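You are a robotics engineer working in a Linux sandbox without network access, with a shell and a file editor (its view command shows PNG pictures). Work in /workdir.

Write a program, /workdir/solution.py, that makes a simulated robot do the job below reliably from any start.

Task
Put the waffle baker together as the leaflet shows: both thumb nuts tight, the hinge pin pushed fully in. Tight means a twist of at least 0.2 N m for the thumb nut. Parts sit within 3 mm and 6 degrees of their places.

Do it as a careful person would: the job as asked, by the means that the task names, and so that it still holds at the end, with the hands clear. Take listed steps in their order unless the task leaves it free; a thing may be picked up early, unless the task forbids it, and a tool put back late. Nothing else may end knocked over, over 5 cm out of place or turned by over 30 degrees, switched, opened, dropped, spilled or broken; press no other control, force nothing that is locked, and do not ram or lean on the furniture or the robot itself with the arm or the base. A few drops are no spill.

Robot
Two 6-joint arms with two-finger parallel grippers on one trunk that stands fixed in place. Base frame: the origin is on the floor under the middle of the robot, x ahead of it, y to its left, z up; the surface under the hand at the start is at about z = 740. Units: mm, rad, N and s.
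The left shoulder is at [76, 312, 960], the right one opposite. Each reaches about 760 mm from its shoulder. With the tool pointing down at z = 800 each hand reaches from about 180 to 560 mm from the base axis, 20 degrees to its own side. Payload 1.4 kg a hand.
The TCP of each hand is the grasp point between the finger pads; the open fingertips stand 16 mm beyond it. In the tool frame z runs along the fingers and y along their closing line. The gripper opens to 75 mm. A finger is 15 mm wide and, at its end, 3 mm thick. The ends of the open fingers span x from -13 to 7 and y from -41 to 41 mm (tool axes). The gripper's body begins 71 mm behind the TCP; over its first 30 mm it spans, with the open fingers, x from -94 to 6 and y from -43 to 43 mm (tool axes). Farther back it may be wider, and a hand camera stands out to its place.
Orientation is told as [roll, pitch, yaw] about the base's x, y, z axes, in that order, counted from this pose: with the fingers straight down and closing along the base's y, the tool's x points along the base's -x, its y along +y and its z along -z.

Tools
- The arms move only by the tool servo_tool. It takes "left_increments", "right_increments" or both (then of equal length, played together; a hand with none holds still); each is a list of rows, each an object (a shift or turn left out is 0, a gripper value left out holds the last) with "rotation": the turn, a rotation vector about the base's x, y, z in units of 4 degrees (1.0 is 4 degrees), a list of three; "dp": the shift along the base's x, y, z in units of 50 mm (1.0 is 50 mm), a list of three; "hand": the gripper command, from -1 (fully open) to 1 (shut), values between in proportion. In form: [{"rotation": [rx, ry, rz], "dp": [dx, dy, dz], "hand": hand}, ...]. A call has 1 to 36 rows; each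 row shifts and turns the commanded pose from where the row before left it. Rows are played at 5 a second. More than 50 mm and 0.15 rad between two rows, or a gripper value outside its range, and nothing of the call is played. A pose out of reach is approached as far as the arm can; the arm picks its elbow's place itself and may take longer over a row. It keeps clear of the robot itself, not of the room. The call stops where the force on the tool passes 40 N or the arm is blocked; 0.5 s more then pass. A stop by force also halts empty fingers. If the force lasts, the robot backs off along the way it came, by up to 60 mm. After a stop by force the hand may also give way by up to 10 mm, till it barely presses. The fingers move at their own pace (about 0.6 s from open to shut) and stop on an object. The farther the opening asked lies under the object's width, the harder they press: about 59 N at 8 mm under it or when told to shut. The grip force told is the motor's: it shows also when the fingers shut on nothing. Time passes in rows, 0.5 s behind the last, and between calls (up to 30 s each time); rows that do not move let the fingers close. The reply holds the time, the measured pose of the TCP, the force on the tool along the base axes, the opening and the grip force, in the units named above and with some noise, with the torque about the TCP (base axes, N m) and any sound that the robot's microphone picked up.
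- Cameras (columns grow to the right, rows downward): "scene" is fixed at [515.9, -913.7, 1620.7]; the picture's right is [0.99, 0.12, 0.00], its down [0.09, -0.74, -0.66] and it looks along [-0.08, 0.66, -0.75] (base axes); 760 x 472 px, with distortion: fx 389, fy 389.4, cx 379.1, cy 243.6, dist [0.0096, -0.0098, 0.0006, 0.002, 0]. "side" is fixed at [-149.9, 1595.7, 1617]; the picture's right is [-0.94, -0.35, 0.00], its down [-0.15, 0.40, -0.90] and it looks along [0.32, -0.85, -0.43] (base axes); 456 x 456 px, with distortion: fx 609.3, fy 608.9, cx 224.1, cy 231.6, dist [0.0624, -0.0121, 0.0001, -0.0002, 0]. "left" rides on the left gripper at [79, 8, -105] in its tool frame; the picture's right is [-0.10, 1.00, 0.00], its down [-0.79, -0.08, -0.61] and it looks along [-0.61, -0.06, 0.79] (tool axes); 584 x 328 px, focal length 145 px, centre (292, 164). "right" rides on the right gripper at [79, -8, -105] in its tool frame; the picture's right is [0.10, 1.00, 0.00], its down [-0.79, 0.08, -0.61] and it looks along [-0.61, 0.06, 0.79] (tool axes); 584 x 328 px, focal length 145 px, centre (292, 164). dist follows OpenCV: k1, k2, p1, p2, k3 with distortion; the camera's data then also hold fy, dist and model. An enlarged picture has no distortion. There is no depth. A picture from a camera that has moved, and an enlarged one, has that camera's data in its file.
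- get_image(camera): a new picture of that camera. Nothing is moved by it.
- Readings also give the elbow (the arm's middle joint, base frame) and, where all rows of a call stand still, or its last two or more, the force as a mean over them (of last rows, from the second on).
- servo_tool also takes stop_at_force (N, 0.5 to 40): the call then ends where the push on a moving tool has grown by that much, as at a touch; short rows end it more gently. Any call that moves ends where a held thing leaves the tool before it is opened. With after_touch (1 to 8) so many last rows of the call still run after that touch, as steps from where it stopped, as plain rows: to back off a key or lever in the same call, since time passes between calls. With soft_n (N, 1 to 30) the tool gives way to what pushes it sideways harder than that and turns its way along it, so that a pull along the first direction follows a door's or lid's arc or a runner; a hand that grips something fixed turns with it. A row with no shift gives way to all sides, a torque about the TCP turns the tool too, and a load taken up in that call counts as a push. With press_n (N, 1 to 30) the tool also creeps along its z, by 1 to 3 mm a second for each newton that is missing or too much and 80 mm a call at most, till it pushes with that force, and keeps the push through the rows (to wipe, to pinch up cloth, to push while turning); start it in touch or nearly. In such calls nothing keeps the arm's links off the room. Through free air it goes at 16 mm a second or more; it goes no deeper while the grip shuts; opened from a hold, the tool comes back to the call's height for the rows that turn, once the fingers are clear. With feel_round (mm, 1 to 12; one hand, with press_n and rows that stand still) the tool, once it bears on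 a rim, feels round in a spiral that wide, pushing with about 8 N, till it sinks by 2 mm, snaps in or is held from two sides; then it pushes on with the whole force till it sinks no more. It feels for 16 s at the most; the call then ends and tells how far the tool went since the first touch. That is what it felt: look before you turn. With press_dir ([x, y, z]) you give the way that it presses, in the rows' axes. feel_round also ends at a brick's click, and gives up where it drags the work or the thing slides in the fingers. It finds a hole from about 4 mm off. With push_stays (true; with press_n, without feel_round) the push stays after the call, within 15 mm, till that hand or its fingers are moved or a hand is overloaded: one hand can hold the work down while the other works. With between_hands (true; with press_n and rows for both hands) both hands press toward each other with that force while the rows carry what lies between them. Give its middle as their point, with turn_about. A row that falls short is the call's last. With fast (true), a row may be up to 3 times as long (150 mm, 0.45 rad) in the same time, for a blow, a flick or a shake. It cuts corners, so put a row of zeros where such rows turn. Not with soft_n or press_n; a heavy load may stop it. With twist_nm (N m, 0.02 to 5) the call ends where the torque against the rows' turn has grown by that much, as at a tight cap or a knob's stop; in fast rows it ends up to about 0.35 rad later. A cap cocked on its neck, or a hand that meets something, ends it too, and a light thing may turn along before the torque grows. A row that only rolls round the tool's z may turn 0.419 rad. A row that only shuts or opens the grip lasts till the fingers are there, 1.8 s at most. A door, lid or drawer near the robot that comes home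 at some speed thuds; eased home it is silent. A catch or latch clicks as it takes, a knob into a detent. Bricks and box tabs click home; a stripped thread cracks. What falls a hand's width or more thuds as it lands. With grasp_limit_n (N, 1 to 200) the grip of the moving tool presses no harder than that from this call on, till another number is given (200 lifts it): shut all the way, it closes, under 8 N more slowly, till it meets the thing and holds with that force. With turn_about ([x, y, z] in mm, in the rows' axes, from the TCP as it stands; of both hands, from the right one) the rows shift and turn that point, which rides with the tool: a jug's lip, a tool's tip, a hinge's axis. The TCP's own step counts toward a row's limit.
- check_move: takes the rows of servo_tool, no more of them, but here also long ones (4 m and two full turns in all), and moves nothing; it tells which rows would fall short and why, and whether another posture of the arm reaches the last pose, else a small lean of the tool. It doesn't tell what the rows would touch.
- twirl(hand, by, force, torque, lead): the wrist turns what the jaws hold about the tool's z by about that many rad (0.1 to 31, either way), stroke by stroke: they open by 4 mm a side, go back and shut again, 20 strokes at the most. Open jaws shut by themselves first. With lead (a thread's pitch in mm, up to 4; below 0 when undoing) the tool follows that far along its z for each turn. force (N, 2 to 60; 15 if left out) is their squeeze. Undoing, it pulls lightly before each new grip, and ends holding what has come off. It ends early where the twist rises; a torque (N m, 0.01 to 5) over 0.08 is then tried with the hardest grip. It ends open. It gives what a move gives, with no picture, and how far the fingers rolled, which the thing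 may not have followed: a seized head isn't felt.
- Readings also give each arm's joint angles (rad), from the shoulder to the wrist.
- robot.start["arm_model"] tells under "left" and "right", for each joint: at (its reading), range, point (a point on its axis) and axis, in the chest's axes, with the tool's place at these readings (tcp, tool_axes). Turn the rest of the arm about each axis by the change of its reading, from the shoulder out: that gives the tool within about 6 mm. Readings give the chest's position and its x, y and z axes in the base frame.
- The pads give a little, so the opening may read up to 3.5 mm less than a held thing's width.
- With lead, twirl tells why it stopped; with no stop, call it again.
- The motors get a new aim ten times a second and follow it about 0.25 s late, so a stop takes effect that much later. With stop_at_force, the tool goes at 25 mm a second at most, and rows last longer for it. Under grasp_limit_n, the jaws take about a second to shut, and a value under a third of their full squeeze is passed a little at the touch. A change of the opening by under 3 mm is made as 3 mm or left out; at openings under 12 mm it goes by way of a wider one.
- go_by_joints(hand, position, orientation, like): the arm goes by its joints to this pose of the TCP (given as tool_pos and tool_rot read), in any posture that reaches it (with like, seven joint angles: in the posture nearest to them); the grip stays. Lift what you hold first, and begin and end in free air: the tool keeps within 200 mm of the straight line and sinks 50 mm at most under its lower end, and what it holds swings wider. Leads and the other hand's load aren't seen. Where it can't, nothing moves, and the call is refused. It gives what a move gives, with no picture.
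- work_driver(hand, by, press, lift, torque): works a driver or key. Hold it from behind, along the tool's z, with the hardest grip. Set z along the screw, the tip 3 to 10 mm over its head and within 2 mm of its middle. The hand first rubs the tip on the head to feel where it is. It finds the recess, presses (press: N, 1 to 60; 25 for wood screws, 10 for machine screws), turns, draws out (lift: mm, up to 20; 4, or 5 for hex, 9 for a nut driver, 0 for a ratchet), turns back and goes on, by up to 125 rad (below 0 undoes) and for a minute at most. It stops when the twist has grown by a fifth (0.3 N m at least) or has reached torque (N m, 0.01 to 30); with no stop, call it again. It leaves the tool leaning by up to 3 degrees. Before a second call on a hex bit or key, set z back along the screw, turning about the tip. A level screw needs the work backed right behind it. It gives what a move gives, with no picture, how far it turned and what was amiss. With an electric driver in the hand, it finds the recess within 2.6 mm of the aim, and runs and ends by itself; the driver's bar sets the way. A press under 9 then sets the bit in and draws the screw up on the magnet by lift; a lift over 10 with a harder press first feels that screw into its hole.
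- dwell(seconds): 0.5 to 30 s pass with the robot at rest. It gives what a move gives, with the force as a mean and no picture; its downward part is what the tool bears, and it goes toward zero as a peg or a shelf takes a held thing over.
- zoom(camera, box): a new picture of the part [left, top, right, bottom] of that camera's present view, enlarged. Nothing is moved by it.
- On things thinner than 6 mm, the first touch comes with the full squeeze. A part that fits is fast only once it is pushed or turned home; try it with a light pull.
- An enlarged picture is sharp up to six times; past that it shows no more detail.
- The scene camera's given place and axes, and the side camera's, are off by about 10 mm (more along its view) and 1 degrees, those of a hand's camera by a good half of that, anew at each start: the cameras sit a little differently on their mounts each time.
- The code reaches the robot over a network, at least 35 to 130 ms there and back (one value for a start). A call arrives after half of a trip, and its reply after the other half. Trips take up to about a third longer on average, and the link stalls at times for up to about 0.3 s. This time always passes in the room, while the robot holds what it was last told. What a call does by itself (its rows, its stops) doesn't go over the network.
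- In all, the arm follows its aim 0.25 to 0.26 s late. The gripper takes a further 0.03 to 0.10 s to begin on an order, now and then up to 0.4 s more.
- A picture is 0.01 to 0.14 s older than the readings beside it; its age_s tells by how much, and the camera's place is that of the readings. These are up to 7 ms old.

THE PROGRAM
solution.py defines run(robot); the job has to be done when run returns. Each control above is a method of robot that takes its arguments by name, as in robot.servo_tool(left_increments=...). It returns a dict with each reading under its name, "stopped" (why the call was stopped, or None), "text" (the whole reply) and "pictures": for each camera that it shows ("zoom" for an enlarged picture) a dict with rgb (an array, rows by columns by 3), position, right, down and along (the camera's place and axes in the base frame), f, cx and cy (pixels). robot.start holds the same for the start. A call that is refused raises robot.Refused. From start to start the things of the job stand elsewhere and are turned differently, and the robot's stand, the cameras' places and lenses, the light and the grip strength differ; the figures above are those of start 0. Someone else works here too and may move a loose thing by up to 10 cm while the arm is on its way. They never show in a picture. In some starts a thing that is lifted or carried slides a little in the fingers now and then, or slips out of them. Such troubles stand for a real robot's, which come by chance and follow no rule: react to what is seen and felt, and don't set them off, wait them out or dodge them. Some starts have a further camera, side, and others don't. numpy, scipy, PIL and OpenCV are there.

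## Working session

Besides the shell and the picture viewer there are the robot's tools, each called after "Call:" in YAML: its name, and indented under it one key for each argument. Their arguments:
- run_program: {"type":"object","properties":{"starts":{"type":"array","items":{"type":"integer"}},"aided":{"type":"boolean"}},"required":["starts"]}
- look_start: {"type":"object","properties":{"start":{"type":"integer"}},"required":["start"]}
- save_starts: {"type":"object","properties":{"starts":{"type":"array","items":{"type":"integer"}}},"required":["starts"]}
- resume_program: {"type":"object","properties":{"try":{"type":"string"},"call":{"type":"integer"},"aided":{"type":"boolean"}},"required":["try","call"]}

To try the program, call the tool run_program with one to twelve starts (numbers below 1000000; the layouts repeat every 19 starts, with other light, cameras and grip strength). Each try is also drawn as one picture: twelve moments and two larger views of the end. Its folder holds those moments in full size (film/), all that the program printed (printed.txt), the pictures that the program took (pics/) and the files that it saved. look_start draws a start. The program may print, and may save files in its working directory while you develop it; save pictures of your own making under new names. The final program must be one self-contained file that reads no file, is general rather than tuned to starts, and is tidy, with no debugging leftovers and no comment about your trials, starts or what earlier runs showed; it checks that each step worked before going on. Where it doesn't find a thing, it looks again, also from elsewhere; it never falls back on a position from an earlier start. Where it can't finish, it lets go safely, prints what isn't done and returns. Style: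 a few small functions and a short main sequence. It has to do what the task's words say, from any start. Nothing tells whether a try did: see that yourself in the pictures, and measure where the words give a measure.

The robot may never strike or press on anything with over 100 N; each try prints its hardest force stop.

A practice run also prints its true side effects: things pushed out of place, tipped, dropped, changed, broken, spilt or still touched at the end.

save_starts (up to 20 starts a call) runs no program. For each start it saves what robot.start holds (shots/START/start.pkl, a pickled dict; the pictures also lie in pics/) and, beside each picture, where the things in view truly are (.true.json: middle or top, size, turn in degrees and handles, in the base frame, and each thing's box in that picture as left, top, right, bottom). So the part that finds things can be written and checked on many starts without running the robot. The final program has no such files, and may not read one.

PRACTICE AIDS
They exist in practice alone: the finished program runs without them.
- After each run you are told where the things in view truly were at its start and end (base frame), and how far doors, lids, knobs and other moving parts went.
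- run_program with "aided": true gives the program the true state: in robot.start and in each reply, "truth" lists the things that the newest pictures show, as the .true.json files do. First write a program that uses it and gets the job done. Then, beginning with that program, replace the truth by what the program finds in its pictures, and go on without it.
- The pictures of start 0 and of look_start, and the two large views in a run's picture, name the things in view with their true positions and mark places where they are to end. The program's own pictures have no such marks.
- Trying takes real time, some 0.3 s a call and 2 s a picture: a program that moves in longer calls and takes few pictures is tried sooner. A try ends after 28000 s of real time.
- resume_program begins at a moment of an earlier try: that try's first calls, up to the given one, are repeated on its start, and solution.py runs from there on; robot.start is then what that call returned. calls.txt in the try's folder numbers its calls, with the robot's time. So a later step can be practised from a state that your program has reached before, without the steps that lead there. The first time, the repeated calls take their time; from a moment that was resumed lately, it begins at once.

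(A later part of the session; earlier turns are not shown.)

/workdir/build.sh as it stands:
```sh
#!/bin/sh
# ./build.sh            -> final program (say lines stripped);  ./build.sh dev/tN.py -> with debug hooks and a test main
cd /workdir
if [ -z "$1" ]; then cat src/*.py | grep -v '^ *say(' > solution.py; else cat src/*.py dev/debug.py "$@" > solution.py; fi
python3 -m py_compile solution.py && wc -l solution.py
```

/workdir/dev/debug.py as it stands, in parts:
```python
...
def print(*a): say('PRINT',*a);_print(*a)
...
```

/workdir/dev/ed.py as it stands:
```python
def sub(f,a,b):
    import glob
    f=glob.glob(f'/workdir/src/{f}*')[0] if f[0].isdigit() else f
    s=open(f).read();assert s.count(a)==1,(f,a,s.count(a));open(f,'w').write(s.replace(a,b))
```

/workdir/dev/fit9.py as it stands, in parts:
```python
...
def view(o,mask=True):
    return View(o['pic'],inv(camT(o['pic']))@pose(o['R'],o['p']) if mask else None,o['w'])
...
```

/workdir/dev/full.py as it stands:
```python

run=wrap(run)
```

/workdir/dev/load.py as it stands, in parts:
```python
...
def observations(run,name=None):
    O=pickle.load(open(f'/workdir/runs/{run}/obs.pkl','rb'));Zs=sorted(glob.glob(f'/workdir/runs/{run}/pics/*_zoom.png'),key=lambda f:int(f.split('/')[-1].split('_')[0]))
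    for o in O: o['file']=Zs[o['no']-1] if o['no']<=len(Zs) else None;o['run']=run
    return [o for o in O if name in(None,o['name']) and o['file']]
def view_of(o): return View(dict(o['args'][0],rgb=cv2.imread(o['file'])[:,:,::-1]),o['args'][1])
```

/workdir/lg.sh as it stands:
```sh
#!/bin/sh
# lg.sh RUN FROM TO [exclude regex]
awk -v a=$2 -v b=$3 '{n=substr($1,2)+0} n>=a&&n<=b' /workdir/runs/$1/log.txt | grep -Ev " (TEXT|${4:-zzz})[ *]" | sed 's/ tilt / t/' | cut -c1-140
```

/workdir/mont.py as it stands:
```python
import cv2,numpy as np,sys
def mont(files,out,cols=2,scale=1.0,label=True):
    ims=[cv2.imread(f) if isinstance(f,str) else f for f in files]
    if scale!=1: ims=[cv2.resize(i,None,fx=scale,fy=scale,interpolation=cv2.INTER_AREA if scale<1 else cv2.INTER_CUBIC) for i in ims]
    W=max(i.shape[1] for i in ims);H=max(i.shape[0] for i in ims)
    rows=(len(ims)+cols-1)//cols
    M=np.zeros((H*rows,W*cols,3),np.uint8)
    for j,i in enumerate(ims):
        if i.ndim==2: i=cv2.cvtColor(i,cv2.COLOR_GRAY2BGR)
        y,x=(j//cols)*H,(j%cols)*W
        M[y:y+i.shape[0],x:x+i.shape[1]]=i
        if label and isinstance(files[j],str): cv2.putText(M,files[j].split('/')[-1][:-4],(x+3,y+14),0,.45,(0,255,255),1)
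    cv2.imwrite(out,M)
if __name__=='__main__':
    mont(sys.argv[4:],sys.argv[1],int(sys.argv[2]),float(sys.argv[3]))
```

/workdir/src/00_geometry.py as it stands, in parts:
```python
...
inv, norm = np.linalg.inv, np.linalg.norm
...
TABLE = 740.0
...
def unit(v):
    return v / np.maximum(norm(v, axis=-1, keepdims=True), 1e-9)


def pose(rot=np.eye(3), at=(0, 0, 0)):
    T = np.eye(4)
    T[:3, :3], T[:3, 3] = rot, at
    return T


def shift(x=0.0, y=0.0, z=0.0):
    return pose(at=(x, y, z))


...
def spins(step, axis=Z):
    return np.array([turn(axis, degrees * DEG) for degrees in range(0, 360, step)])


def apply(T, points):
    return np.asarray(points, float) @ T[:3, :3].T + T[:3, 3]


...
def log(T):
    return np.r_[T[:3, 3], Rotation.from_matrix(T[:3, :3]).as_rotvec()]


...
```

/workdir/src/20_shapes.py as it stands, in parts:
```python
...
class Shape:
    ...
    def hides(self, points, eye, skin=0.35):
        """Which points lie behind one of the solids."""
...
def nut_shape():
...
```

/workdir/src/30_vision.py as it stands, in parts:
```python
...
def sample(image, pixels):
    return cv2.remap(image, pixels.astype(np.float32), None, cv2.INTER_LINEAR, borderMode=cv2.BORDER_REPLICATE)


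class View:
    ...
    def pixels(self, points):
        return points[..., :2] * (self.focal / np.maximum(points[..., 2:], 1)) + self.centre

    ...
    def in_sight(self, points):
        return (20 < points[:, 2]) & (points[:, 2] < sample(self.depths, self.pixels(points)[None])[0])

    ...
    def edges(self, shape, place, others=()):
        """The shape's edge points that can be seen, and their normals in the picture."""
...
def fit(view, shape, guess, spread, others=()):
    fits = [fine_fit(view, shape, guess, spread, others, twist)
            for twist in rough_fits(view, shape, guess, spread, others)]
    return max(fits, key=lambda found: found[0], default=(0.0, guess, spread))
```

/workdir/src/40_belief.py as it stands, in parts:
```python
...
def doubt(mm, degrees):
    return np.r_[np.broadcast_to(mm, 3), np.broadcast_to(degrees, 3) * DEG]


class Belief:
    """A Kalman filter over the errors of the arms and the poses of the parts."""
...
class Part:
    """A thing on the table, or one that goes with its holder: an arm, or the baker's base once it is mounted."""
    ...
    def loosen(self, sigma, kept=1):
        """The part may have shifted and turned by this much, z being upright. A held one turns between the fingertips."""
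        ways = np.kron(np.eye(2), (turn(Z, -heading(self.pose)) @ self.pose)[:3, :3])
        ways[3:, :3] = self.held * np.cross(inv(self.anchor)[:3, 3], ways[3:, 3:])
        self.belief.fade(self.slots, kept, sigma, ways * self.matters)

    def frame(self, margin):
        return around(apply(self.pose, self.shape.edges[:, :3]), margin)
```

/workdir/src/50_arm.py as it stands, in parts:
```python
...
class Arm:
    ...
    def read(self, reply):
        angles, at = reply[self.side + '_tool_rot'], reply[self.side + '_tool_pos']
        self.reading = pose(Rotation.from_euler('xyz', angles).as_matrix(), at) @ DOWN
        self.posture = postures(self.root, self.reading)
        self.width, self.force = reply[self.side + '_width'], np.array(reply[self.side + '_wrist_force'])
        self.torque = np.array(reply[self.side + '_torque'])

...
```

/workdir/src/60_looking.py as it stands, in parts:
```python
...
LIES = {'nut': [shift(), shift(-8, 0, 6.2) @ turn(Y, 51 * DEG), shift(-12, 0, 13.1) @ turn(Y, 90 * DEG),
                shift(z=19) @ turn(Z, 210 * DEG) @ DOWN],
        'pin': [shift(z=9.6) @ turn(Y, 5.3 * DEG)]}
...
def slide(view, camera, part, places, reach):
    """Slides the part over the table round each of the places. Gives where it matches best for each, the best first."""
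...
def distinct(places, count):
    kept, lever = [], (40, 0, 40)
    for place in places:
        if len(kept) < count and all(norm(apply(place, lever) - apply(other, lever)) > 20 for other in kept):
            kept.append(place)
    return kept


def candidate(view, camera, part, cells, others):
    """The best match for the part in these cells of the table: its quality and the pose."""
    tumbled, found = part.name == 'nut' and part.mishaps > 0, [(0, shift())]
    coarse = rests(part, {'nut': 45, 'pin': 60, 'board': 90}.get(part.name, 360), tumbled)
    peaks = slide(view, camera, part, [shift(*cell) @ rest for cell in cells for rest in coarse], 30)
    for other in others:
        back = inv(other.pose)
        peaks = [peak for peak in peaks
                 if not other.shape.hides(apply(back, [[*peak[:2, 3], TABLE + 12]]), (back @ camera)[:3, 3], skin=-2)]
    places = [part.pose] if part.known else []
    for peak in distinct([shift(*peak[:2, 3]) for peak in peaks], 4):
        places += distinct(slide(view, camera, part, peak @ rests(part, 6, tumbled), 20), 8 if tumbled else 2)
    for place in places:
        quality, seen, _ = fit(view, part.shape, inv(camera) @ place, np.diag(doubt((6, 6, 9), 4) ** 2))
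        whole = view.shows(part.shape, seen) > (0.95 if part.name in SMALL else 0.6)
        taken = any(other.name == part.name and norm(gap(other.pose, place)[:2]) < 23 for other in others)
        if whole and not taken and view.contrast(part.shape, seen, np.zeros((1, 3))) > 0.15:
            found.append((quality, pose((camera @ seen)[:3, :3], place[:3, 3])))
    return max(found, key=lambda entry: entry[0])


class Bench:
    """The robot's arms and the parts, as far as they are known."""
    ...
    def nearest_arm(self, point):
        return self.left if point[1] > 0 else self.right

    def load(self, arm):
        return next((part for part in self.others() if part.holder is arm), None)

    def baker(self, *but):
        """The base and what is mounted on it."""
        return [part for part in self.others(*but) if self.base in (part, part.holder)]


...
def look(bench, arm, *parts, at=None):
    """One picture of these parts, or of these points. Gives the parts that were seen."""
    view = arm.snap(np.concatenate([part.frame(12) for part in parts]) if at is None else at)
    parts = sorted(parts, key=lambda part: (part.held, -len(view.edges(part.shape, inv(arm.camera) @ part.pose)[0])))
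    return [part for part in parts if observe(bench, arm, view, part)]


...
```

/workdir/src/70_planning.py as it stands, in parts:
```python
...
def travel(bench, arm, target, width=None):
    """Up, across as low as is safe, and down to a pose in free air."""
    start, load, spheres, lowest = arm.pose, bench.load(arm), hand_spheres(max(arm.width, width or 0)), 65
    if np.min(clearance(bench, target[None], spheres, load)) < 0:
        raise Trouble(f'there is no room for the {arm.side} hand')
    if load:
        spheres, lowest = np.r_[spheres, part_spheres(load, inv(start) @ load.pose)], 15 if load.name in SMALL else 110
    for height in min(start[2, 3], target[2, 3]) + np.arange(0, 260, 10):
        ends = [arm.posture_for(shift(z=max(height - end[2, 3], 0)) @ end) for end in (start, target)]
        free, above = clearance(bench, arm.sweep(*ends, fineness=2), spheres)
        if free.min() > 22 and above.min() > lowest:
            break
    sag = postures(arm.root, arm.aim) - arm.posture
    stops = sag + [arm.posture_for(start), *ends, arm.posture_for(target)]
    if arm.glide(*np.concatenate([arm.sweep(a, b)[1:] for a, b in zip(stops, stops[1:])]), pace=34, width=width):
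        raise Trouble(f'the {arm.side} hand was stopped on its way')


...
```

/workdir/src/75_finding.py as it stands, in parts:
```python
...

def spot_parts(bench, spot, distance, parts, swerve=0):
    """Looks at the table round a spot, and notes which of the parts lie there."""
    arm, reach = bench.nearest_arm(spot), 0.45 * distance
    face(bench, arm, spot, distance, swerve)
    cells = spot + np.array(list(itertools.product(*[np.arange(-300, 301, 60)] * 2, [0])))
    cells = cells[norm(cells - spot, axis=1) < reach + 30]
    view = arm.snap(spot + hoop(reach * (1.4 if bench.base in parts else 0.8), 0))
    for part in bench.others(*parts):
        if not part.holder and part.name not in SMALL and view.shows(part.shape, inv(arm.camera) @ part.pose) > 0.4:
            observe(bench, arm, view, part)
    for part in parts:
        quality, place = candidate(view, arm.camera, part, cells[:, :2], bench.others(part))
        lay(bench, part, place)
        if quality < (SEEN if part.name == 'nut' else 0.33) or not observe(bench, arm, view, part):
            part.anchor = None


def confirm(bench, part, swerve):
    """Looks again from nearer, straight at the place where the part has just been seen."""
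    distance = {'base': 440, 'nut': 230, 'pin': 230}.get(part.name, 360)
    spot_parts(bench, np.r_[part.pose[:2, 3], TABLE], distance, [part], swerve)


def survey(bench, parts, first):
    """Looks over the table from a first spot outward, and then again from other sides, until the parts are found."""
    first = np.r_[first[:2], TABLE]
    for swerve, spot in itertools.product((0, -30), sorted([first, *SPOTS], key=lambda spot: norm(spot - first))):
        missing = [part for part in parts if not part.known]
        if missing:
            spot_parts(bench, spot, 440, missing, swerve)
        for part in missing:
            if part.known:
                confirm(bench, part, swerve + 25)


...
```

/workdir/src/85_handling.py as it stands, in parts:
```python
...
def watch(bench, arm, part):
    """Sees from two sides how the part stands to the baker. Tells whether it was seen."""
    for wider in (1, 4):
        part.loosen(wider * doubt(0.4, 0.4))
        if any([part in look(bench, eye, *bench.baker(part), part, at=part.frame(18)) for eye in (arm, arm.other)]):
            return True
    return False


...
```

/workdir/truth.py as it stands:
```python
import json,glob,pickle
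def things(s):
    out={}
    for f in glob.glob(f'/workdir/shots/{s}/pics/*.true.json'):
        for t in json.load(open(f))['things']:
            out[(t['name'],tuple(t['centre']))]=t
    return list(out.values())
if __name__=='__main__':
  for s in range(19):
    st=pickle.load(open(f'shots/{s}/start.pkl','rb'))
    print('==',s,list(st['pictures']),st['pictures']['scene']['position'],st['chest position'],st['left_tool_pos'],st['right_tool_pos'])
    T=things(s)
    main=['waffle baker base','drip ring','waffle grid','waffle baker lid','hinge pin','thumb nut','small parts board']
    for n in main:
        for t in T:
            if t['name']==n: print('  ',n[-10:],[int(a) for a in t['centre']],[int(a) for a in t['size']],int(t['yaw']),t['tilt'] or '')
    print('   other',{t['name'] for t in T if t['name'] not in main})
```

View /workdir/v/a.png

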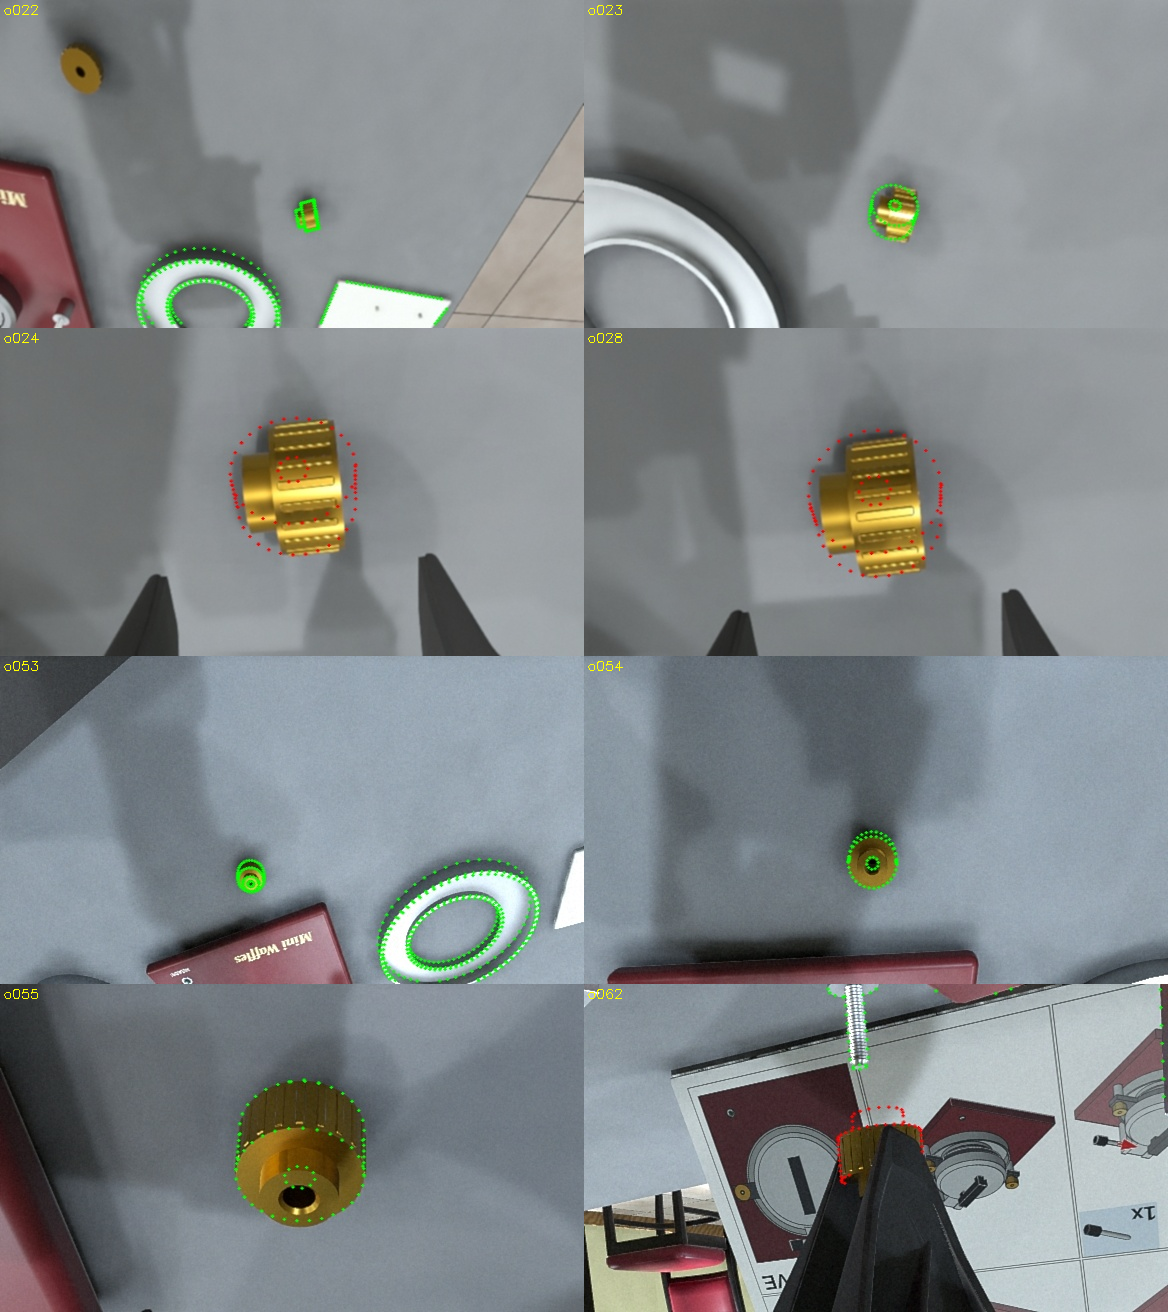

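```bash
cd /workdir && cat > dev/att.py <<'E'
exec(open('/workdir/dev/load.py').read())
import re
B=Belief();nut=Part(B,'nut',nut_shape());nut.mishaps=1
def overlap(view,shape,place):
    c=apply(place,shape.edges[:,:3].mean(0))
    g=c+np.array(list(itertools.product(*[np.arange(-20,21,1.)]*2,[0])))
    ok=view.in_sight(g);g=g[ok]
    cov=shape.hides(apply(inv(place),2*g),inv(place)[:3,3],skin=0)
    t=np.clip(sample(view.light,view.pixels(g)[None])[0]@shape.tint,0.1,0.4)
    return np.corrcoef(cov,t)[0,1]
for run in sys.argv[1:]:
    L=open(f'/workdir/runs/{run}/log.txt').read()
    seen={}
    for o in observations(run,'nut'):
        if o['held']: continue
        m=re.search(rf"o{o['no']} . nut.* tilt (\d+)",L)
        if not m: continue
        tilt=int(m.group(1));v=view_of(o);px=v.focal/o['T'][2,3]*26
        key=(tilt,int(px/30),int((o['cam']@o['T'])[0,3]/30))
        seen[key]=seen.get(key,0)+1
        if seen[key]>(1 if tilt==0 else 2) or px<40: continue
        cam=o['cam'];P=cam@o['T'];c=apply(P,(0,0,10))
        res=[]
        z=TABLE+(8 if c[2]>757 and tilt==0 else 0)
        for lie in LIES['nut']:
            R=shift(c[0],c[1],z)@spins(6 if abs(lie[2,2])<.9 else 360)@lie
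            best=[(0,0)]
            for place in distinct(slide(v,cam,nut,R,20),3):
                q,s,_=fit(v,nut.shape,inv(cam)@place,np.diag(doubt((6,6,9),4)**2));best.append((q,overlap(v,nut.shape,s)))
            res.append(max(best,key=lambda e:e[0]+2*e[1]))
        res=np.array(res);true=np.argmin(abs(np.array([0,51,90,180])-tilt));oth=np.delete(res,true,0)
        ang=np.degrees(np.arccos(unit(cam[:3,3]-c)[2]))
        print(run[2:],o['no'],'t',tilt,'px',int(px),'ang',int(ang),'q',res[:,0],'ov',res[:,1],'dq %.2f dsum %.2f'%(res[true,0]-oth[:,0].max(),res[true]@[1,2]-(oth@[1,2]).max()),flush=True)
E
(OMP_NUM_THREADS=1 python3 dev/att.py 029_start31 029_start25 > /tmp/a1 & OMP_NUM_THREADS=1 python3 dev/att.py 029_start27 029_start35 >/tmp/a2; wait); cat /tmp/a1 /tmp/a2; ls runs | grep -E '^02[89]'
```

```text
9_start31 19 t 0 px 147 ang 56 q [0.63 0.28 0.25 0.34] ov [0.98 0.93 0.94 0.89] dq 0.30 dsum 0.44
9_start31 20 t 0 px 153 ang 63 q [0.6  0.25 0.25 0.33] ov [0.98 0.9  0.89 0.85] dq 0.27 dsum 0.51
9_start31 23 t 90 px 42 ang 13 q [0.31 0.34 0.27 0.21] ov [0.66 0.73 0.71 0.61] dq -0.08 dsum -0.11
9_start31 24 t 90 px 113 ang 17 q [0.23 0.25 0.4  0.13] ov [0.71 0.77 0.97 0.68] dq 0.14 dsum 0.55
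9_start31 27 t 90 px 42 ang 13 q [0.27 0.23 0.26 0.22] ov [0.7  0.79 0.74 0.65] dq -0.01 dsum -0.08
9_start31 28 t 90 px 119 ang 26 q [0.21 0.24 0.45 0.18] ov [0.59 0.76 0.97 0.77] dq 0.21 dsum 0.63
9_start31 32 t 90 px 139 ang 59 q [0.22 0.18 0.52 0.2 ] ov [0.78 0.79 0.96 0.5 ] dq 0.30 dsum 0.66
9_start31 44 t 90 px 137 ang 59 q [0.24 0.21 0.46 0.21] ov [0.76 0.78 0.95 0.77] dq 0.22 dsum 0.60
9_start31 52 t 90 px 139 ang 59 q [0.2  0.2  0.47 0.23] ov [0.77 0.8  0.97 0.79] dq 0.24 dsum 0.59
9_start31 77 t 0 px 145 ang 70 q [0.56 0.27 0.25 0.33] ov [0.99 0.9  0.85 0.85] dq 0.23 dsum 0.47
9_start31 78 t 0 px 154 ang 75 q [0.51 0.22 0.19 0.33] ov [0.97 0.83 0.85 0.74] dq 0.18 dsum 0.58
9_start31 81 t 90 px 46 ang 15 q [0.35 0.3  0.37 0.26] ov [0.74 0.9  0.93 0.77] dq 0.02 dsum 0.14
9_start31 82 t 90 px 134 ang 34 q [0.3  0.23 0.4  0.29] ov [0.96 0.92 0.97 0.96] dq 0.10 dsum 0.10
9_start31 83 t 90 px 147 ang 37 q [0.29 0.22 0.41 0.29] ov [0.98 0.95 0.98 0.97] dq 0.11 dsum 0.11
9_start31 86 t 48 px 150 ang 66 q [0.22 0.46 0.24 0.19] ov [0.92 0.98 0.92 0.74] dq 0.22 dsum 0.34
9_start31 87 t 48 px 112 ang 12 q [0.35 0.56 0.18 0.24] ov [0.96 0.99 0.8  0.96] dq 0.21 dsum 0.27
9_start31 88 t 48 px 123 ang 18 q [0.34 0.47 0.15 0.23] ov [0.94 0.99 0.89 0.89] dq 0.14 dsum 0.23
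9_start25 13 t 0 px 50 ang 32 q [0.59 0.34 0.29 0.38] ov [0.96 0.96 0.94 0.97] dq 0.21 dsum 0.20
9_start25 19 t 0 px 44 ang 11 q [0.61 0.36 0.2  0.41] ov [0.95 0.93 0.55 0.92] dq 0.20 dsum 0.26
9_start25 20 t 0 px 158 ang 55 q [0.55 0.23 0.22 0.32] ov [0.93 0.91 0.91 0.87] dq 0.23 dsum 0.35
9_start25 23 t 0 px 145 ang 56 q [0.56 0.24 0.26 0.33] ov [0.86 0.86 0.82 0.79] dq 0.23 dsum 0.32
9_start25 59 t 0 px 156 ang 67 q [0.49 0.25 0.22 0.29] ov [0.98 0.86 0.89 0.82] dq 0.20 dsum 0.45
9_start25 64 t 53 px 45 ang 13 q [0.27 0.45 0.22 0.24] ov [0.87 0.97 0.57 0.48] dq 0.18 dsum 0.38
9_start25 65 t 53 px 124 ang 8 q [0.24 0.48 0.18 0.18] ov [0.93 0.98 0.81 0.91] dq 0.25 dsum 0.34
9_start25 66 t 53 px 140 ang 9 q [0.21 0.51 0.16 0.19] ov [0.91 0.97 0.78 0.92] dq 0.30 dsum 0.41
9_start25 69 t 53 px 117 ang 6 q [0.24 0.48 0.16 0.18] ov [0.93 0.98 0.82 0.94] dq 0.24 dsum 0.34
9_start25 70 t 53 px 118 ang 13 q [0.25 0.52 0.18 0.24] ov [0.86 0.99 0.77 0.9 ] dq 0.28 dsum 0.45
9_start25 71 t 53 px 132 ang 14 q [0.22 0.5  0.16 0.17] ov [0.94 0.99 0.9  0.92] dq 0.28 dsum 0.38
9_start27 18 t 0 px 66 ang 55 q [0.59 0.35 0.3  0.34] ov [0.98 0.93 0.93 0.91] dq 0.23 dsum 0.34
9_start27 19 t 0 px 157 ang 62 q [0.53 0.19 0.23 0.31] ov [0.98 0.94 0.93 0.85] dq 0.22 dsum 0.41
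9_start27 22 t 0 px 142 ang 62 q [0.56 0.21 0.22 0.3 ] ov [0.98 0.95 0.91 0.86] dq 0.26 dsum 0.42
9_start27 25 t 0 px 46 ang 23 q [0.61 0.5  0.22 0.38] ov [0.95 0.77 0.91 0.95] dq 0.11 dsum 0.22
9_start27 50 t 0 px 142 ang 58 q [0.57 0.23 0.24 0.31] ov [0.98 0.94 0.91 0.88] dq 0.26 dsum 0.42
9_start27 54 t 180 px 44 ang 13 q [0.48 0.37 0.19 0.48] ov [0.93 0.91 0.89 0.93] dq -0.01 dsum -0.01
9_start27 55 t 180 px 121 ang 44 q [0.44 0.39 0.3  0.46] ov [0.96 0.95 0.94 0.98] dq 0.02 dsum 0.06
9_start27 56 t 180 px 130 ang 50 q [0.42 0.29 0.26 0.45] ov [0.93 0.91 0.95 0.98] dq 0.03 dsum 0.12
9_start27 78 t 180 px 116 ang 44 q [0.45 0.38 0.27 0.45] ov [0.96 0.96 0.94 0.98] dq 0.00 dsum 0.04
9_start27 81 t 180 px 44 ang 14 q [0.52 0.39 0.19 0.47] ov [0.94 0.93 0.91 0.94] dq -0.05 dsum -0.05
9_start27 82 t 180 px 122 ang 45 q [0.41 0.32 0.24 0.41] ov [0.96 0.95 0.95 0.98] dq 0.00 dsum 0.05
9_start27 83 t 180 px 130 ang 50 q [0.4  0.28 0.26 0.42] ov [0.93 0.95 0.96 0.98] dq 0.02 dsum 0.12
9_start27 107 t 180 px 44 ang 14 q [0.52 0.38 0.2  0.45] ov [0.94 0.92 0.91 0.94] dq -0.06 dsum -0.07
9_start35 13 t 0 px 48 ang 12 q [0.65 0.35 0.21 0.41] ov [0.96 0.95 0.79 0.96] dq 0.24 dsum 0.24
9_start35 15 t 0 px 56 ang 45 q [0.6  0.45 0.41 0.37] ov [0.97 0.95 0.96 0.96] dq 0.15 dsum 0.19
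9_start35 18 t 0 px 141 ang 59 q [0.5  0.23 0.26 0.29] ov [0.98 0.96 0.93 0.89] dq 0.22 dsum 0.31
9_start35 21 t 0 px 133 ang 56 q [0.5  0.28 0.26 0.26] ov [0.98 0.93 0.94 0.91] dq 0.22 dsum 0.32
9_start35 24 t 0 px 45 ang 13 q [0.63 0.37 0.21 0.42] ov [0.96 0.95 0.9  0.95] dq 0.20 dsum 0.21
9_start35 43 t 0 px 154 ang 65 q [0.54 0.23 0.19 0.34] ov [0.96 0.93 0.91 0.82] dq 0.19 dsum 0.36
9_start35 47 t 90 px 47 ang 11 q [0.2  0.27 0.34 0.22] ov [0.8  0.79 0.94 0.82] dq 0.07 dsum 0.35
9_start35 48 t 90 px 112 ang 13 q [0.21 0.19 0.44 0.21] ov [0.8  0.81 0.91 0.8 ] dq 0.23 dsum 0.44
9_start35 49 t 90 px 123 ang 14 q [0.17 0.18 0.49 0.15] ov [0.84 0.87 0.95 0.85] dq 0.31 dsum 0.46
9_start35 52 t 90 px 104 ang 10 q [0.14 0.15 0.41 0.14] ov [0.83 0.84 0.94 0.8 ] dq 0.27 dsum 0.47
9_start35 53 t 90 px 109 ang 5 q [0.15 0.19 0.37 0.13] ov [0.77 0.74 0.93 0.67] dq 0.18 dsum 0.56
9_start35 54 t 90 px 124 ang 5 q [0.11 0.19 0.39 0.11] ov [0.82 0.81 0.93 0.84] dq 0.20 dsum 0.43
9_start35 140 t 53 px 112 ang 32 q [0.25 0.23 0.17 0.19] ov [0.78 0.76 0.79 0.7 ] dq -0.02 dsum -0.06
9_start35 143 t 53 px 45 ang 13 q [0.41 0.55 0.2  0.32] ov [0.9  0.99 0.88 0.95] dq 0.14 dsum 0.30
9_start35 144 t 53 px 115 ang 15 q [0.29 0.53 0.15 0.16] ov [0.85 0.99 0.87 0.89] dq 0.25 dsum 0.54
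9_start35 145 t 53 px 129 ang 16 q [0.23 0.51 0.17 0.17] ov [0.93 0.99 0.85 0.88] dq 0.28 dsum 0.40
028_start24
028_start25
028_start27
028_start28
028_start31
028_start35
029_start23
029_start25
029_start27
029_start28
029_start31
029_start35
```

```bash
cd /workdir && cat > /tmp/e.py <<'E'
exec(open('/workdir/dev/ed.py').read())
sub('75','def spot_parts(bench, spot, distance, parts, swerve=0):','def spot_parts(bench, parts, spot, swerve, distance=440, reach=200):')
sub('75','    arm, reach = bench.nearest_arm(spot), 0.45 * distance\n','    arm = bench.nearest_arm(spot)\n')
sub('75',"""    distance = {'base': 440, 'nut': 230, 'pin': 230}.get(part.name, 360)
    spot_parts(bench, np.r_[part.pose[:2, 3], TABLE], distance, [part], swerve)""",
"""    distance, reach = {'base': (440, 200), 'nut': (200, 55), 'pin': (230, 105)}.get(part.name, (360, 160))
    spot_parts(bench, [part], np.r_[part.pose[:2, 3], TABLE], swerve, distance, reach)""")
sub('75','spot_parts(bench, spot, 440, missing, swerve)','spot_parts(bench, missing, spot, swerve)')
sub('60',"""    return max(found, key=lambda entry: entry[0])


class Bench""","""    # A nut that hides its boss has fewer edges to match, and so has to match them better.
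    return max(found, key=lambda entry: entry[0] - 0.11 * tumbled * max(entry[1][2, 2], 0))


class Bench""")
E
python3 /tmp/e.py; ./lg.sh 029_start35 112 175 'base|board|grid|lid|ring|nut q0.00' | head -70
```

```text
c118 o46 l nut q0.37 n77 inn [2.6 -2.5 -2 0.4 0.4 0] at [-168 253.2 13 -120.5 89.9 23.3] err [-0.5 2.4 0.1] t90
c120 o47 l nut q0.35 n85 inn [1.3 1.4 0.1 -0.4 0.5 0] at [-169 252.2 12.9 -125.7 89.9 16.9] err [-1.7 1.5 0.1] t90
c120 LIES [413.8 345.7 753.1 179.8 90 -37.8]
c120 ROUTE nut left [-15 0 12.9 -180 70 0]
c122 o48 l nut q0.42 n85 inn [0.5 3.2 -0.1 0.2 -0.6 0.4] at [-169.3 251.4 13 -109.2 89.9 33.4] err [-2.2 0.9 0.1] t90
c126 o49 l nut q0.49 n82 inn [0.1 0.1 -0.5 -0.1 -0.6 0] at [-169.2 251.3 13 -92.3 89.9 50.3] err [-2.1 0.8 0.1] t90
c130 DOWN [2.2 -0.5 -3.2 -0.1 0.2 0] [1.6 -0.5 5.2]
c131 GRIP 24.10 [2.3 -1.1 -2 -0.2 0.5 0.2] [-0.6 0.6 2.3]
c133 o50 l nut* q0.52 n51 inn [1.2 1.4 0.6 -0.2 -0.7 0] at [-168.1 251.2 33.5 -70.1 89.6 72.8] err [-3.1 1.7 1.6] t90
c133 HELD 24.10 [-3 -0.1 0.9 0.4 0.1 -0.1]
c133 STAGE [376 190.4 753.1 120 90 0]
c135 o51 l nut* q0.57 n51 inn [0.7 0 -0.2 -0.2 0 0] at [-208 96 39.9 11.2 89.5 -109.1] err [-2.5 -2.4 0.3] t90
c140 o52 l nut q0.41 n85 inn [0.7 -0.3 0.1 0.1 -0.5 -0.1] at [-206.1 97.7 12.8 152.3 89.9 32.4] err [-2.6 -0.8 0.1] t90
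c140 ROUTE nut left [-15.9 0 10.9 0 -60 0]
c143 o53 l nut q0.35 n87 inn [2.4 1.8 4.2 -0.6 -1.4 0.4] at [-207.1 96.2 12.8 111.5 89.9 -8.1] err [-3.8 -2 0.1] t90
c147 o54 l nut q0.36 n87 inn [1.4 -0.1 1.3 0.4 -0.8 -0.1] at [-207.2 96.1 12.8 83.1 89.9 -36.6] err [-3.9 -2.1 0.1] t90
c151 DOWN [0.9 0.2 0.2 0.2 0 0.1] [-1 1.6 1.7]
c152 GRIP 24.30 [1 -0.2 1 0 -0.1 0] [-0.6 0.2 -0.1]
c154 o55 l nut* q0.43 n53 inn [-0.1 -0.7 -0.7 -0.3 -2.2 0] at [-207.3 96.6 35.9 5.1 88.1 -114.3] err [-2.9 -1.6 0.6] t90
c154 HELD 24.30 [0.1 0.4 -0.8 0.3 1.8 -0.1]
c156 o56 l nut* q0.41 n53 inn [-0.1 0 0.1 -0.1 -0.7 0] at [-1.4 -103.1 93.9 -0.5 0.2 -30.5] err [0.3 -2.4 2.6] t3
c159 o58 r nut q0.40 n85 inn [-0.4 1.8 0 0.5 -0.1 0] at [0.1 100.2 66 0.3 0.1 -55.4] err [-0.3 -1.6 0.5] t0
c160 o59 l nut* q0.38 n53 inn [-3.2 0.2 -0.6 0.1 1.5 0] at [-3.5 -103.1 91.8 -0.3 1 -30.8] err [-1.1 -1.8 0.5] t3
c161 o60 r nut* q0.28 n22 inn [2.3 5.6 -1.3 2.6 1.9 0] at [-4.1 -102.7 91.3 0.5 1.6 -30.8] err [-1.4 -1.2 0] t3
c161 INS 0 d 25.29 miss 4.92 pressed 0.35 [-4.2 1.8 1.4]
c163 o61 l nut* q0.40 n53 inn [-1 0 0 -0.4 0.6 0] at [-1.6 -100.8 80.4 0.1 0.9 -30] err [-1.9 -2.2 0.1] t3
c164 o62 r nut* q0.34 n24 inn [-2 -2.6 0.9 -0.6 0.4 0] at [-1.5 -100.5 80.6 0 1 -30] err [-1.9 -1.9 0.3] t3
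c164 INS 1 d 14.61 miss 1.61 pressed -1.23 [-1.2 -0.4 0.8]
c166 o63 l nut* WIDE q0.44 n53 inn [-0.1 -1.4 0.6 -0.7 -2.2 0] at [-0.9 -100.8 79.4 -0.8 -2 -29.9] err [-2.7 -1.8 1.1] t2
c167 o64 r nut* q0.33 n22 inn [-0.7 -0.2 -0.2 0.1 2.7 -0.1] at [-1.2 -100.6 79 -0.7 -0.7 -30] err [-2.8 -1.8 0.6] t2
c167 INS 2 d 12.95 miss 1.37 pressed -1.12 [-2.9 1.4 0.6]
c169 o65 l nut* q0.44 n53 inn [0.1 0 0.1 0.1 -1 0] at [0 -101 79.4 -0.6 -0.9 -29.9] err [-1.6 -2.1 0] t2
c170 o66 r nut* q0.34 n27 inn [-1.4 -1.5 0.4 0.7 0.9 -0.1] at [-0.2 -100.8 79.2 -0.4 -0.6 -30] err [-1.8 -2 -0.1] t2
c170 INS 3 d 13.18 miss 0.82 pressed -0.20 [-3.9 1.8 -0.3]
c172 o67 l nut* q0.44 n53 inn [0.6 0.1 0.1 0 -0.7 0] at [-0.5 -100.4 77.2 -0.1 -0.6 -30] err [-2.1 -1.6 -0.1] t2
c173 o68 r nut* q0.32 n26 inn [-1.4 -1.6 1.1 0.8 0.9 -0.1] at [-0.4 -100.2 77.6 0.1 -0.4 -30] err [-2 -1.5 0.3] t2
c173 INS 4 d 11.58 miss 0.45 pressed -0.85 [-2.5 1.8 0.2]
c175 o69 l nut* q0.42 n53 inn [0 -0.1 0 -0.2 -0.7 0] at [-1.1 -99.7 74.7 0 -0.2 -30] err [-2.7 -2 0.4] t3
```

```bash
cd /workdir && ./lg.sh 029_start35 175 285 'base|board|grid|lid|ring|nut' | awk 'NR<16||NR%4==0'; python3 mont.py v/a.png 2 1 runs/029_start35/o069.jpg runs/029_start35/o070.jpg runs/029_start35/o089.jpg runs/029_start35/o090.jpg
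```

```text
c176 INS 5 d 8.48 miss 1.22 pressed -1.20 [-3.5 0.2 0.1]
c179 INS 6 d 9.52 miss 0.39 pressed -0.49 [-1.5 1.3 0.7]
c182 INS 7 d 7.26 miss 0.58 pressed -0.76 [-1.5 1.2 2.3]
c185 INS 8 d 7.18 miss 0.90 pressed 1.23 [-2.7 1.7 3.4]
c188 INS 9 d 7.37 miss 0.91 pressed 0.08 [-0.2 -0.5 1]
c191 INS 10 d 6.99 miss 0.86 pressed -1.37 [2.9 -4.1 -1.6]
c194 INS 11 d 7.73 miss 1.31 pressed -2.39 [1.7 -1.1 -0.9]
c197 INS 12 d 8.39 miss 0.82 pressed -3.00 [0.1 0.1 -2.6]
c200 INS 13 d 8.25 miss 1.00 pressed -1.56 [-0.7 1 2.5]
c203 INS 14 d 8.51 miss 2.73 pressed -1.79 [1.7 -1.3 0.1]
c206 INS 15 d 10.54 miss 0.84 pressed -0.76 [-3 1.8 0.5]
c209 INS 16 d 8.79 miss 0.43 pressed 0.10 [3.1 -1.7 0.8]
c212 INS 17 d 8.68 miss 2.23 pressed 1.65 [-1 0.7 0.7]
c215 INS 18 d 8.86 miss 1.72 pressed 1.84 [2.5 -1.7 0.6]
c218 INS 19 d 8.98 miss 0.26 pressed 2.10 [1.2 -0.8 -1.1]
c221 INS 20 d 8.91 miss 0.97 pressed 4.02 [1.6 -0.1 1]
c233 INS 24 d 8.81 miss 0.31 pressed 7.46 [-2.4 0.9 1.5]
c245 INS 28 d 8.63 miss 1.17 pressed 6.16 [3 -1 0.6]
c257 INS 32 d 8.70 miss 0.74 pressed 7.58 [3.5 -1.4 0.8]
c269 INS 36 d 8.75 miss 0.91 pressed 7.54 [0.6 1 4.6]
```

View /workdir/v/a.png

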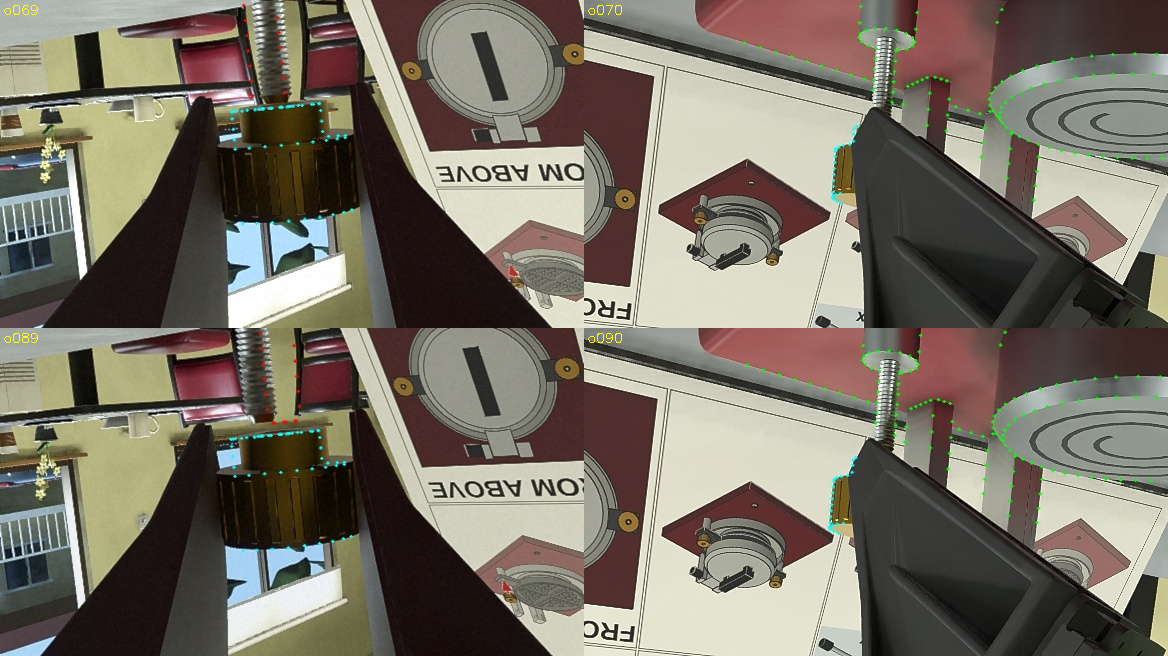

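```bash
cd /workdir && cat > /tmp/e.py <<'E'
exec(open('/workdir/dev/ed.py').read())
sub('85',"""    for wider in (1, 4):
        part.loosen(wider * doubt(0.4, 0.4))
        if any([part in look(bench, eye, *bench.baker(part), part, at=part.frame(18)) for eye in (arm, arm.other)]):""",
"""    frame = np.r_[part.frame(18), [part.pose[:3, 3] - 34 * Z]]
    for wider in (1, 4):
        part.loosen(wider * doubt(0.4, 0.4))
        if any([part in look(bench, eye, *bench.baker(part), part, at=frame) for eye in (arm, arm.other)]):""")
E
python3 /tmp/e.py; ./lg.sh 029_start28 50 170 'base|board|grid|lid|ring|nut q0.00|INS' | grep -v 'nut\*' | head -70
```

```text
c51 o24 l nut q0.50 n79 inn [-6.7 -0.2 0.5 0.2 -0.4 -0.1] at [31.5 332.4 -0.3 0 0.1 15] err [-9.2 -5.9 0.5] t0
c53 o25 l nut q0.51 n81 inn [-2.1 1.3 0.8 0.3 -0.7 0] at [30.7 332.2 -0.3 0 0.1 15] err [-10 -5.9 0.5] t0
c57 DOWN [0 -0.9 0.1 -0.1 -0.1 0.1] [-0.4 -0.4 0.8]
c58 GRIP 25.00 [-0.1 -0.5 -0.2 -0.1 -0.1 0.1] [-1.2 0.3 0.5]
c59 T no test pose
c66 o27 l nut q0.55 n81 inn [1.1 0.5 1.6 0.2 -0.7 0] at [35.2 334.5 -0.4 0 0.1 15] err [-11.1 -3.7 0.5] t0
c72 o29 l nut q0.54 n71 inn [-1.3 0.1 1.4 0 -0.6 0] at [37 330.8 -0.7 -0.1 0.1 15.1] err [-11.7 -8.8 0.5] t0
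c74 o30 l nut q0.60 n75 inn [0.6 0.9 0.5 -0.1 0.5 0] at [43.3 333.4 -0.7 -0.1 0.1 15.1] err [-5 -7.9 0.5] t0
c74 LIES [650 162.1 740 0 0 0]
c74 ROUTE nut left [-4.5 1.2 22.1 0 -35 -15]
c76 o31 l nut q0.61 n77 inn [-1.3 2.2 0.9 -0.2 -0.5 0] at [42.8 334 -0.7 -0.1 0.1 15.1] err [-5.3 -7.1 0.5] t0
c79 o32 l nut q0.59 n79 inn [-2.7 0.2 0.7 -0.1 -0.4 -0.1] at [41.9 333.9 -0.7 -0.1 0.1 15.1] err [-6.1 -7 0.5] t0
c81 DOWN [0.7 -0.2 -0.2 -0.1 0.3 -0.2] [-0.6 0.4 1.7]
c82 GRIP 24.30 [0.6 0.1 0 -0.1 0.3 -0.2] [-0.9 0.3 0.7]
c84 PRINT Mishap: the nut has slipped.
c85 STOP stopped in row 1 (left hand): the held thing left the tool; the commanded pose is now the measured one
c85 PRINT Mishap: the left hand was stopped on its way.
c93 o35 l nut q0.45 n83 inn [2.8 -3.3 -1.5 -0.7 -0.9 0] at [33.8 328.9 5.4 -0.6 51.1 81] err [-12.2 -8.5 0.2] t47
c95 o36 l nut q0.37 n83 inn [1.2 -3.3 2.3 0.4 -2.6 -0.1] at [37 329.8 5.3 0.4 51 83] err [-9 -8.5 0.2] t47
c95 PRINT Mishap: the nut is out of reach.
c101 o38 l nut q0.44 n83 inn [4.4 -2.5 -3.1 -0.4 -0.9 0] at [32.9 329.4 5.3 -0.3 51.1 81.1] err [-12.3 -8.5 0.2] t47
c103 o39 l nut q0.35 n83 inn [1.3 -2.5 2.1 0.3 -2.3 -0.1] at [35.3 330.4 5.3 0.4 51.1 83.1] err [-9.9 -8.2 0.2] t47
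c103 ROUTE nut left [-3.6 3.6 21.3 0 -45 -45]
c105 o40 l nut WIDE q0.50 n79 inn [0.8 -6.8 8 -0.2 -2.9 -0.2] at [43 335.6 5.6 0.5 49.5 83.1] err [-1.1 -5.3 0.8] t47
c109 o41 l nut q0.51 n84 inn [-2.2 0.7 2.6 -0.1 -1.5 -0.2] at [42.1 335.5 5.8 0.6 48.9 83.1] err [-2.1 -5.2 1] t47
c113 DOWN [1 -1.6 -3.5 0 -0.1 0.1] [-9.3 1.4 6.9]
c114 GRIP 24.60 [0.5 -1.9 -2.9 0 -0.1 0.1] [-5.7 0.8 3.6]
c116 HELD 24.60 [-2.4 0.9 2.9 -0.3 0.5 0]
c153 o66 l nut q0.50 n78 inn [-0.8 0.4 -0.7 0.2 0 0] at [0.1 99.9 66.2 0 0 43.5] err [-10.7 -4.6 0.6] t0
c154 o67 r nut q0.50 n84 inn [-1.8 0.3 0.1 -0.1 0.1 0] at [-0.1 99.9 66 -0.1 0 43.5] err [-10.9 -4.4 0.5] t0
c154 SITS nut 0.04 0.16
c157 o68 r nut q0.47 n77 inn [5.8 8 1.8 0.8 -0.4 0] at [-293.2 126.5 -0.6 0 -0.1 15] err [-14.2 -5.6 0.5] t0
c161 o69 r nut q0.50 n79 inn [0.2 1.4 0 -0.1 0.6 0] at [-293 126.9 -0.6 0 -0.1 15.1] err [-14 -5.4 0.5] t0
c163 DOWN [-0.5 1.1 -0.1 -0.2 0 0.1] [-2.6 -3.8 1]
c164 GRIP 24.30 [0.2 0.7 -0.1 0.1 0 -0.2] [-1.3 -0.4 -0.7]
c165 T there is no room for the right hand
```

```bash
cd /workdir && cat > /tmp/e.py <<'E'
exec(open('/workdir/dev/ed.py').read())
sub('70',"spheres, load)) < 0:","spheres, load)) < -4:")
E
python3 /tmp/e.py; cat dev/slips.py | head -30; python3 dev/slips.py 027 | head -50; ./build.sh dev/full.py
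```

```text
import sys,glob,re,collections
tot=collections.Counter();sl=collections.Counter()
for f in sorted(sum((glob.glob(f'/workdir/runs/{r}*/log.txt') for r in sys.argv[1:]),[])):
    T={int(l.split()[0]):float(l.split()[1]) for l in open(f.replace('log.txt','calls.txt')) if l.split()[0].isdigit()}
    s=''
    for l in open(f):
        w=l.split()
        if len(w)<2: continue
        if w[1]=='ROUTE': name=w[2];lean=w[8]
        if w[1]=='GRIP': c=int(w[0][1:]);s+=f' {name[0]}';tot[name]+=1;wd=w[2]
        if 'left the tool' in l: s+=f'!({lean},w{wd},{T[int(w[0][1:])]-T[c]:.1f}s)';sl[name]+=1
        if '* WIDE' in l: s+='~'
    print(f.split('/')[-2],s)
print(tot,sl)
027_start20  r!(-10,w2.10,3.3s) r~ g g!(-20,w3.10,1.5s) g!(-10,w3.10,3.0s) g g n n l l p p
027_start21  r~ g n n n l p p
027_start22  r g!(-40,w3.40,3.7s) g~ n~ n l l~ p p~~~~
027_start23  r g!(-40,w3.50,1.3s) g n~ n!(-45,w24.80,5.0s)
027_start24  r g n n l p p~~~
027_start25  r g~ n n!(-35,w24.80,1.2s) n l!(-10,w20.00,3.5s) l l p p
027_start26  r g~~~~~ n n l!(-15,w20.00,1.3s) l l!(-35,w20.00,2.0s) l p p
027_start27  r~~ g~ n n l l p p
027_start28  r g!(-20,w3.50,3.0s) g n n l p p
027_start32  r g!(-10,w3.40,4.2s) g g n~~~~ n l!(-20,w19.80,1.3s) l l~~~ p~~ p~~~~~~~
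027_start35  r g g~ n!(15,w24.80,2.0s)
027_start37  r!(-10,w1.80,3.1s) r~ g n n l p p p!(-5,w15.70,3.2s) p
Counter({'nut': 25, 'grid': 22, 'pin': 22, 'lid': 20, 'ring': 14}) Counter({'grid': 6, 'lid': 4, 'nut': 3, 'ring': 2, 'pin': 1})
1465 solution.py
```

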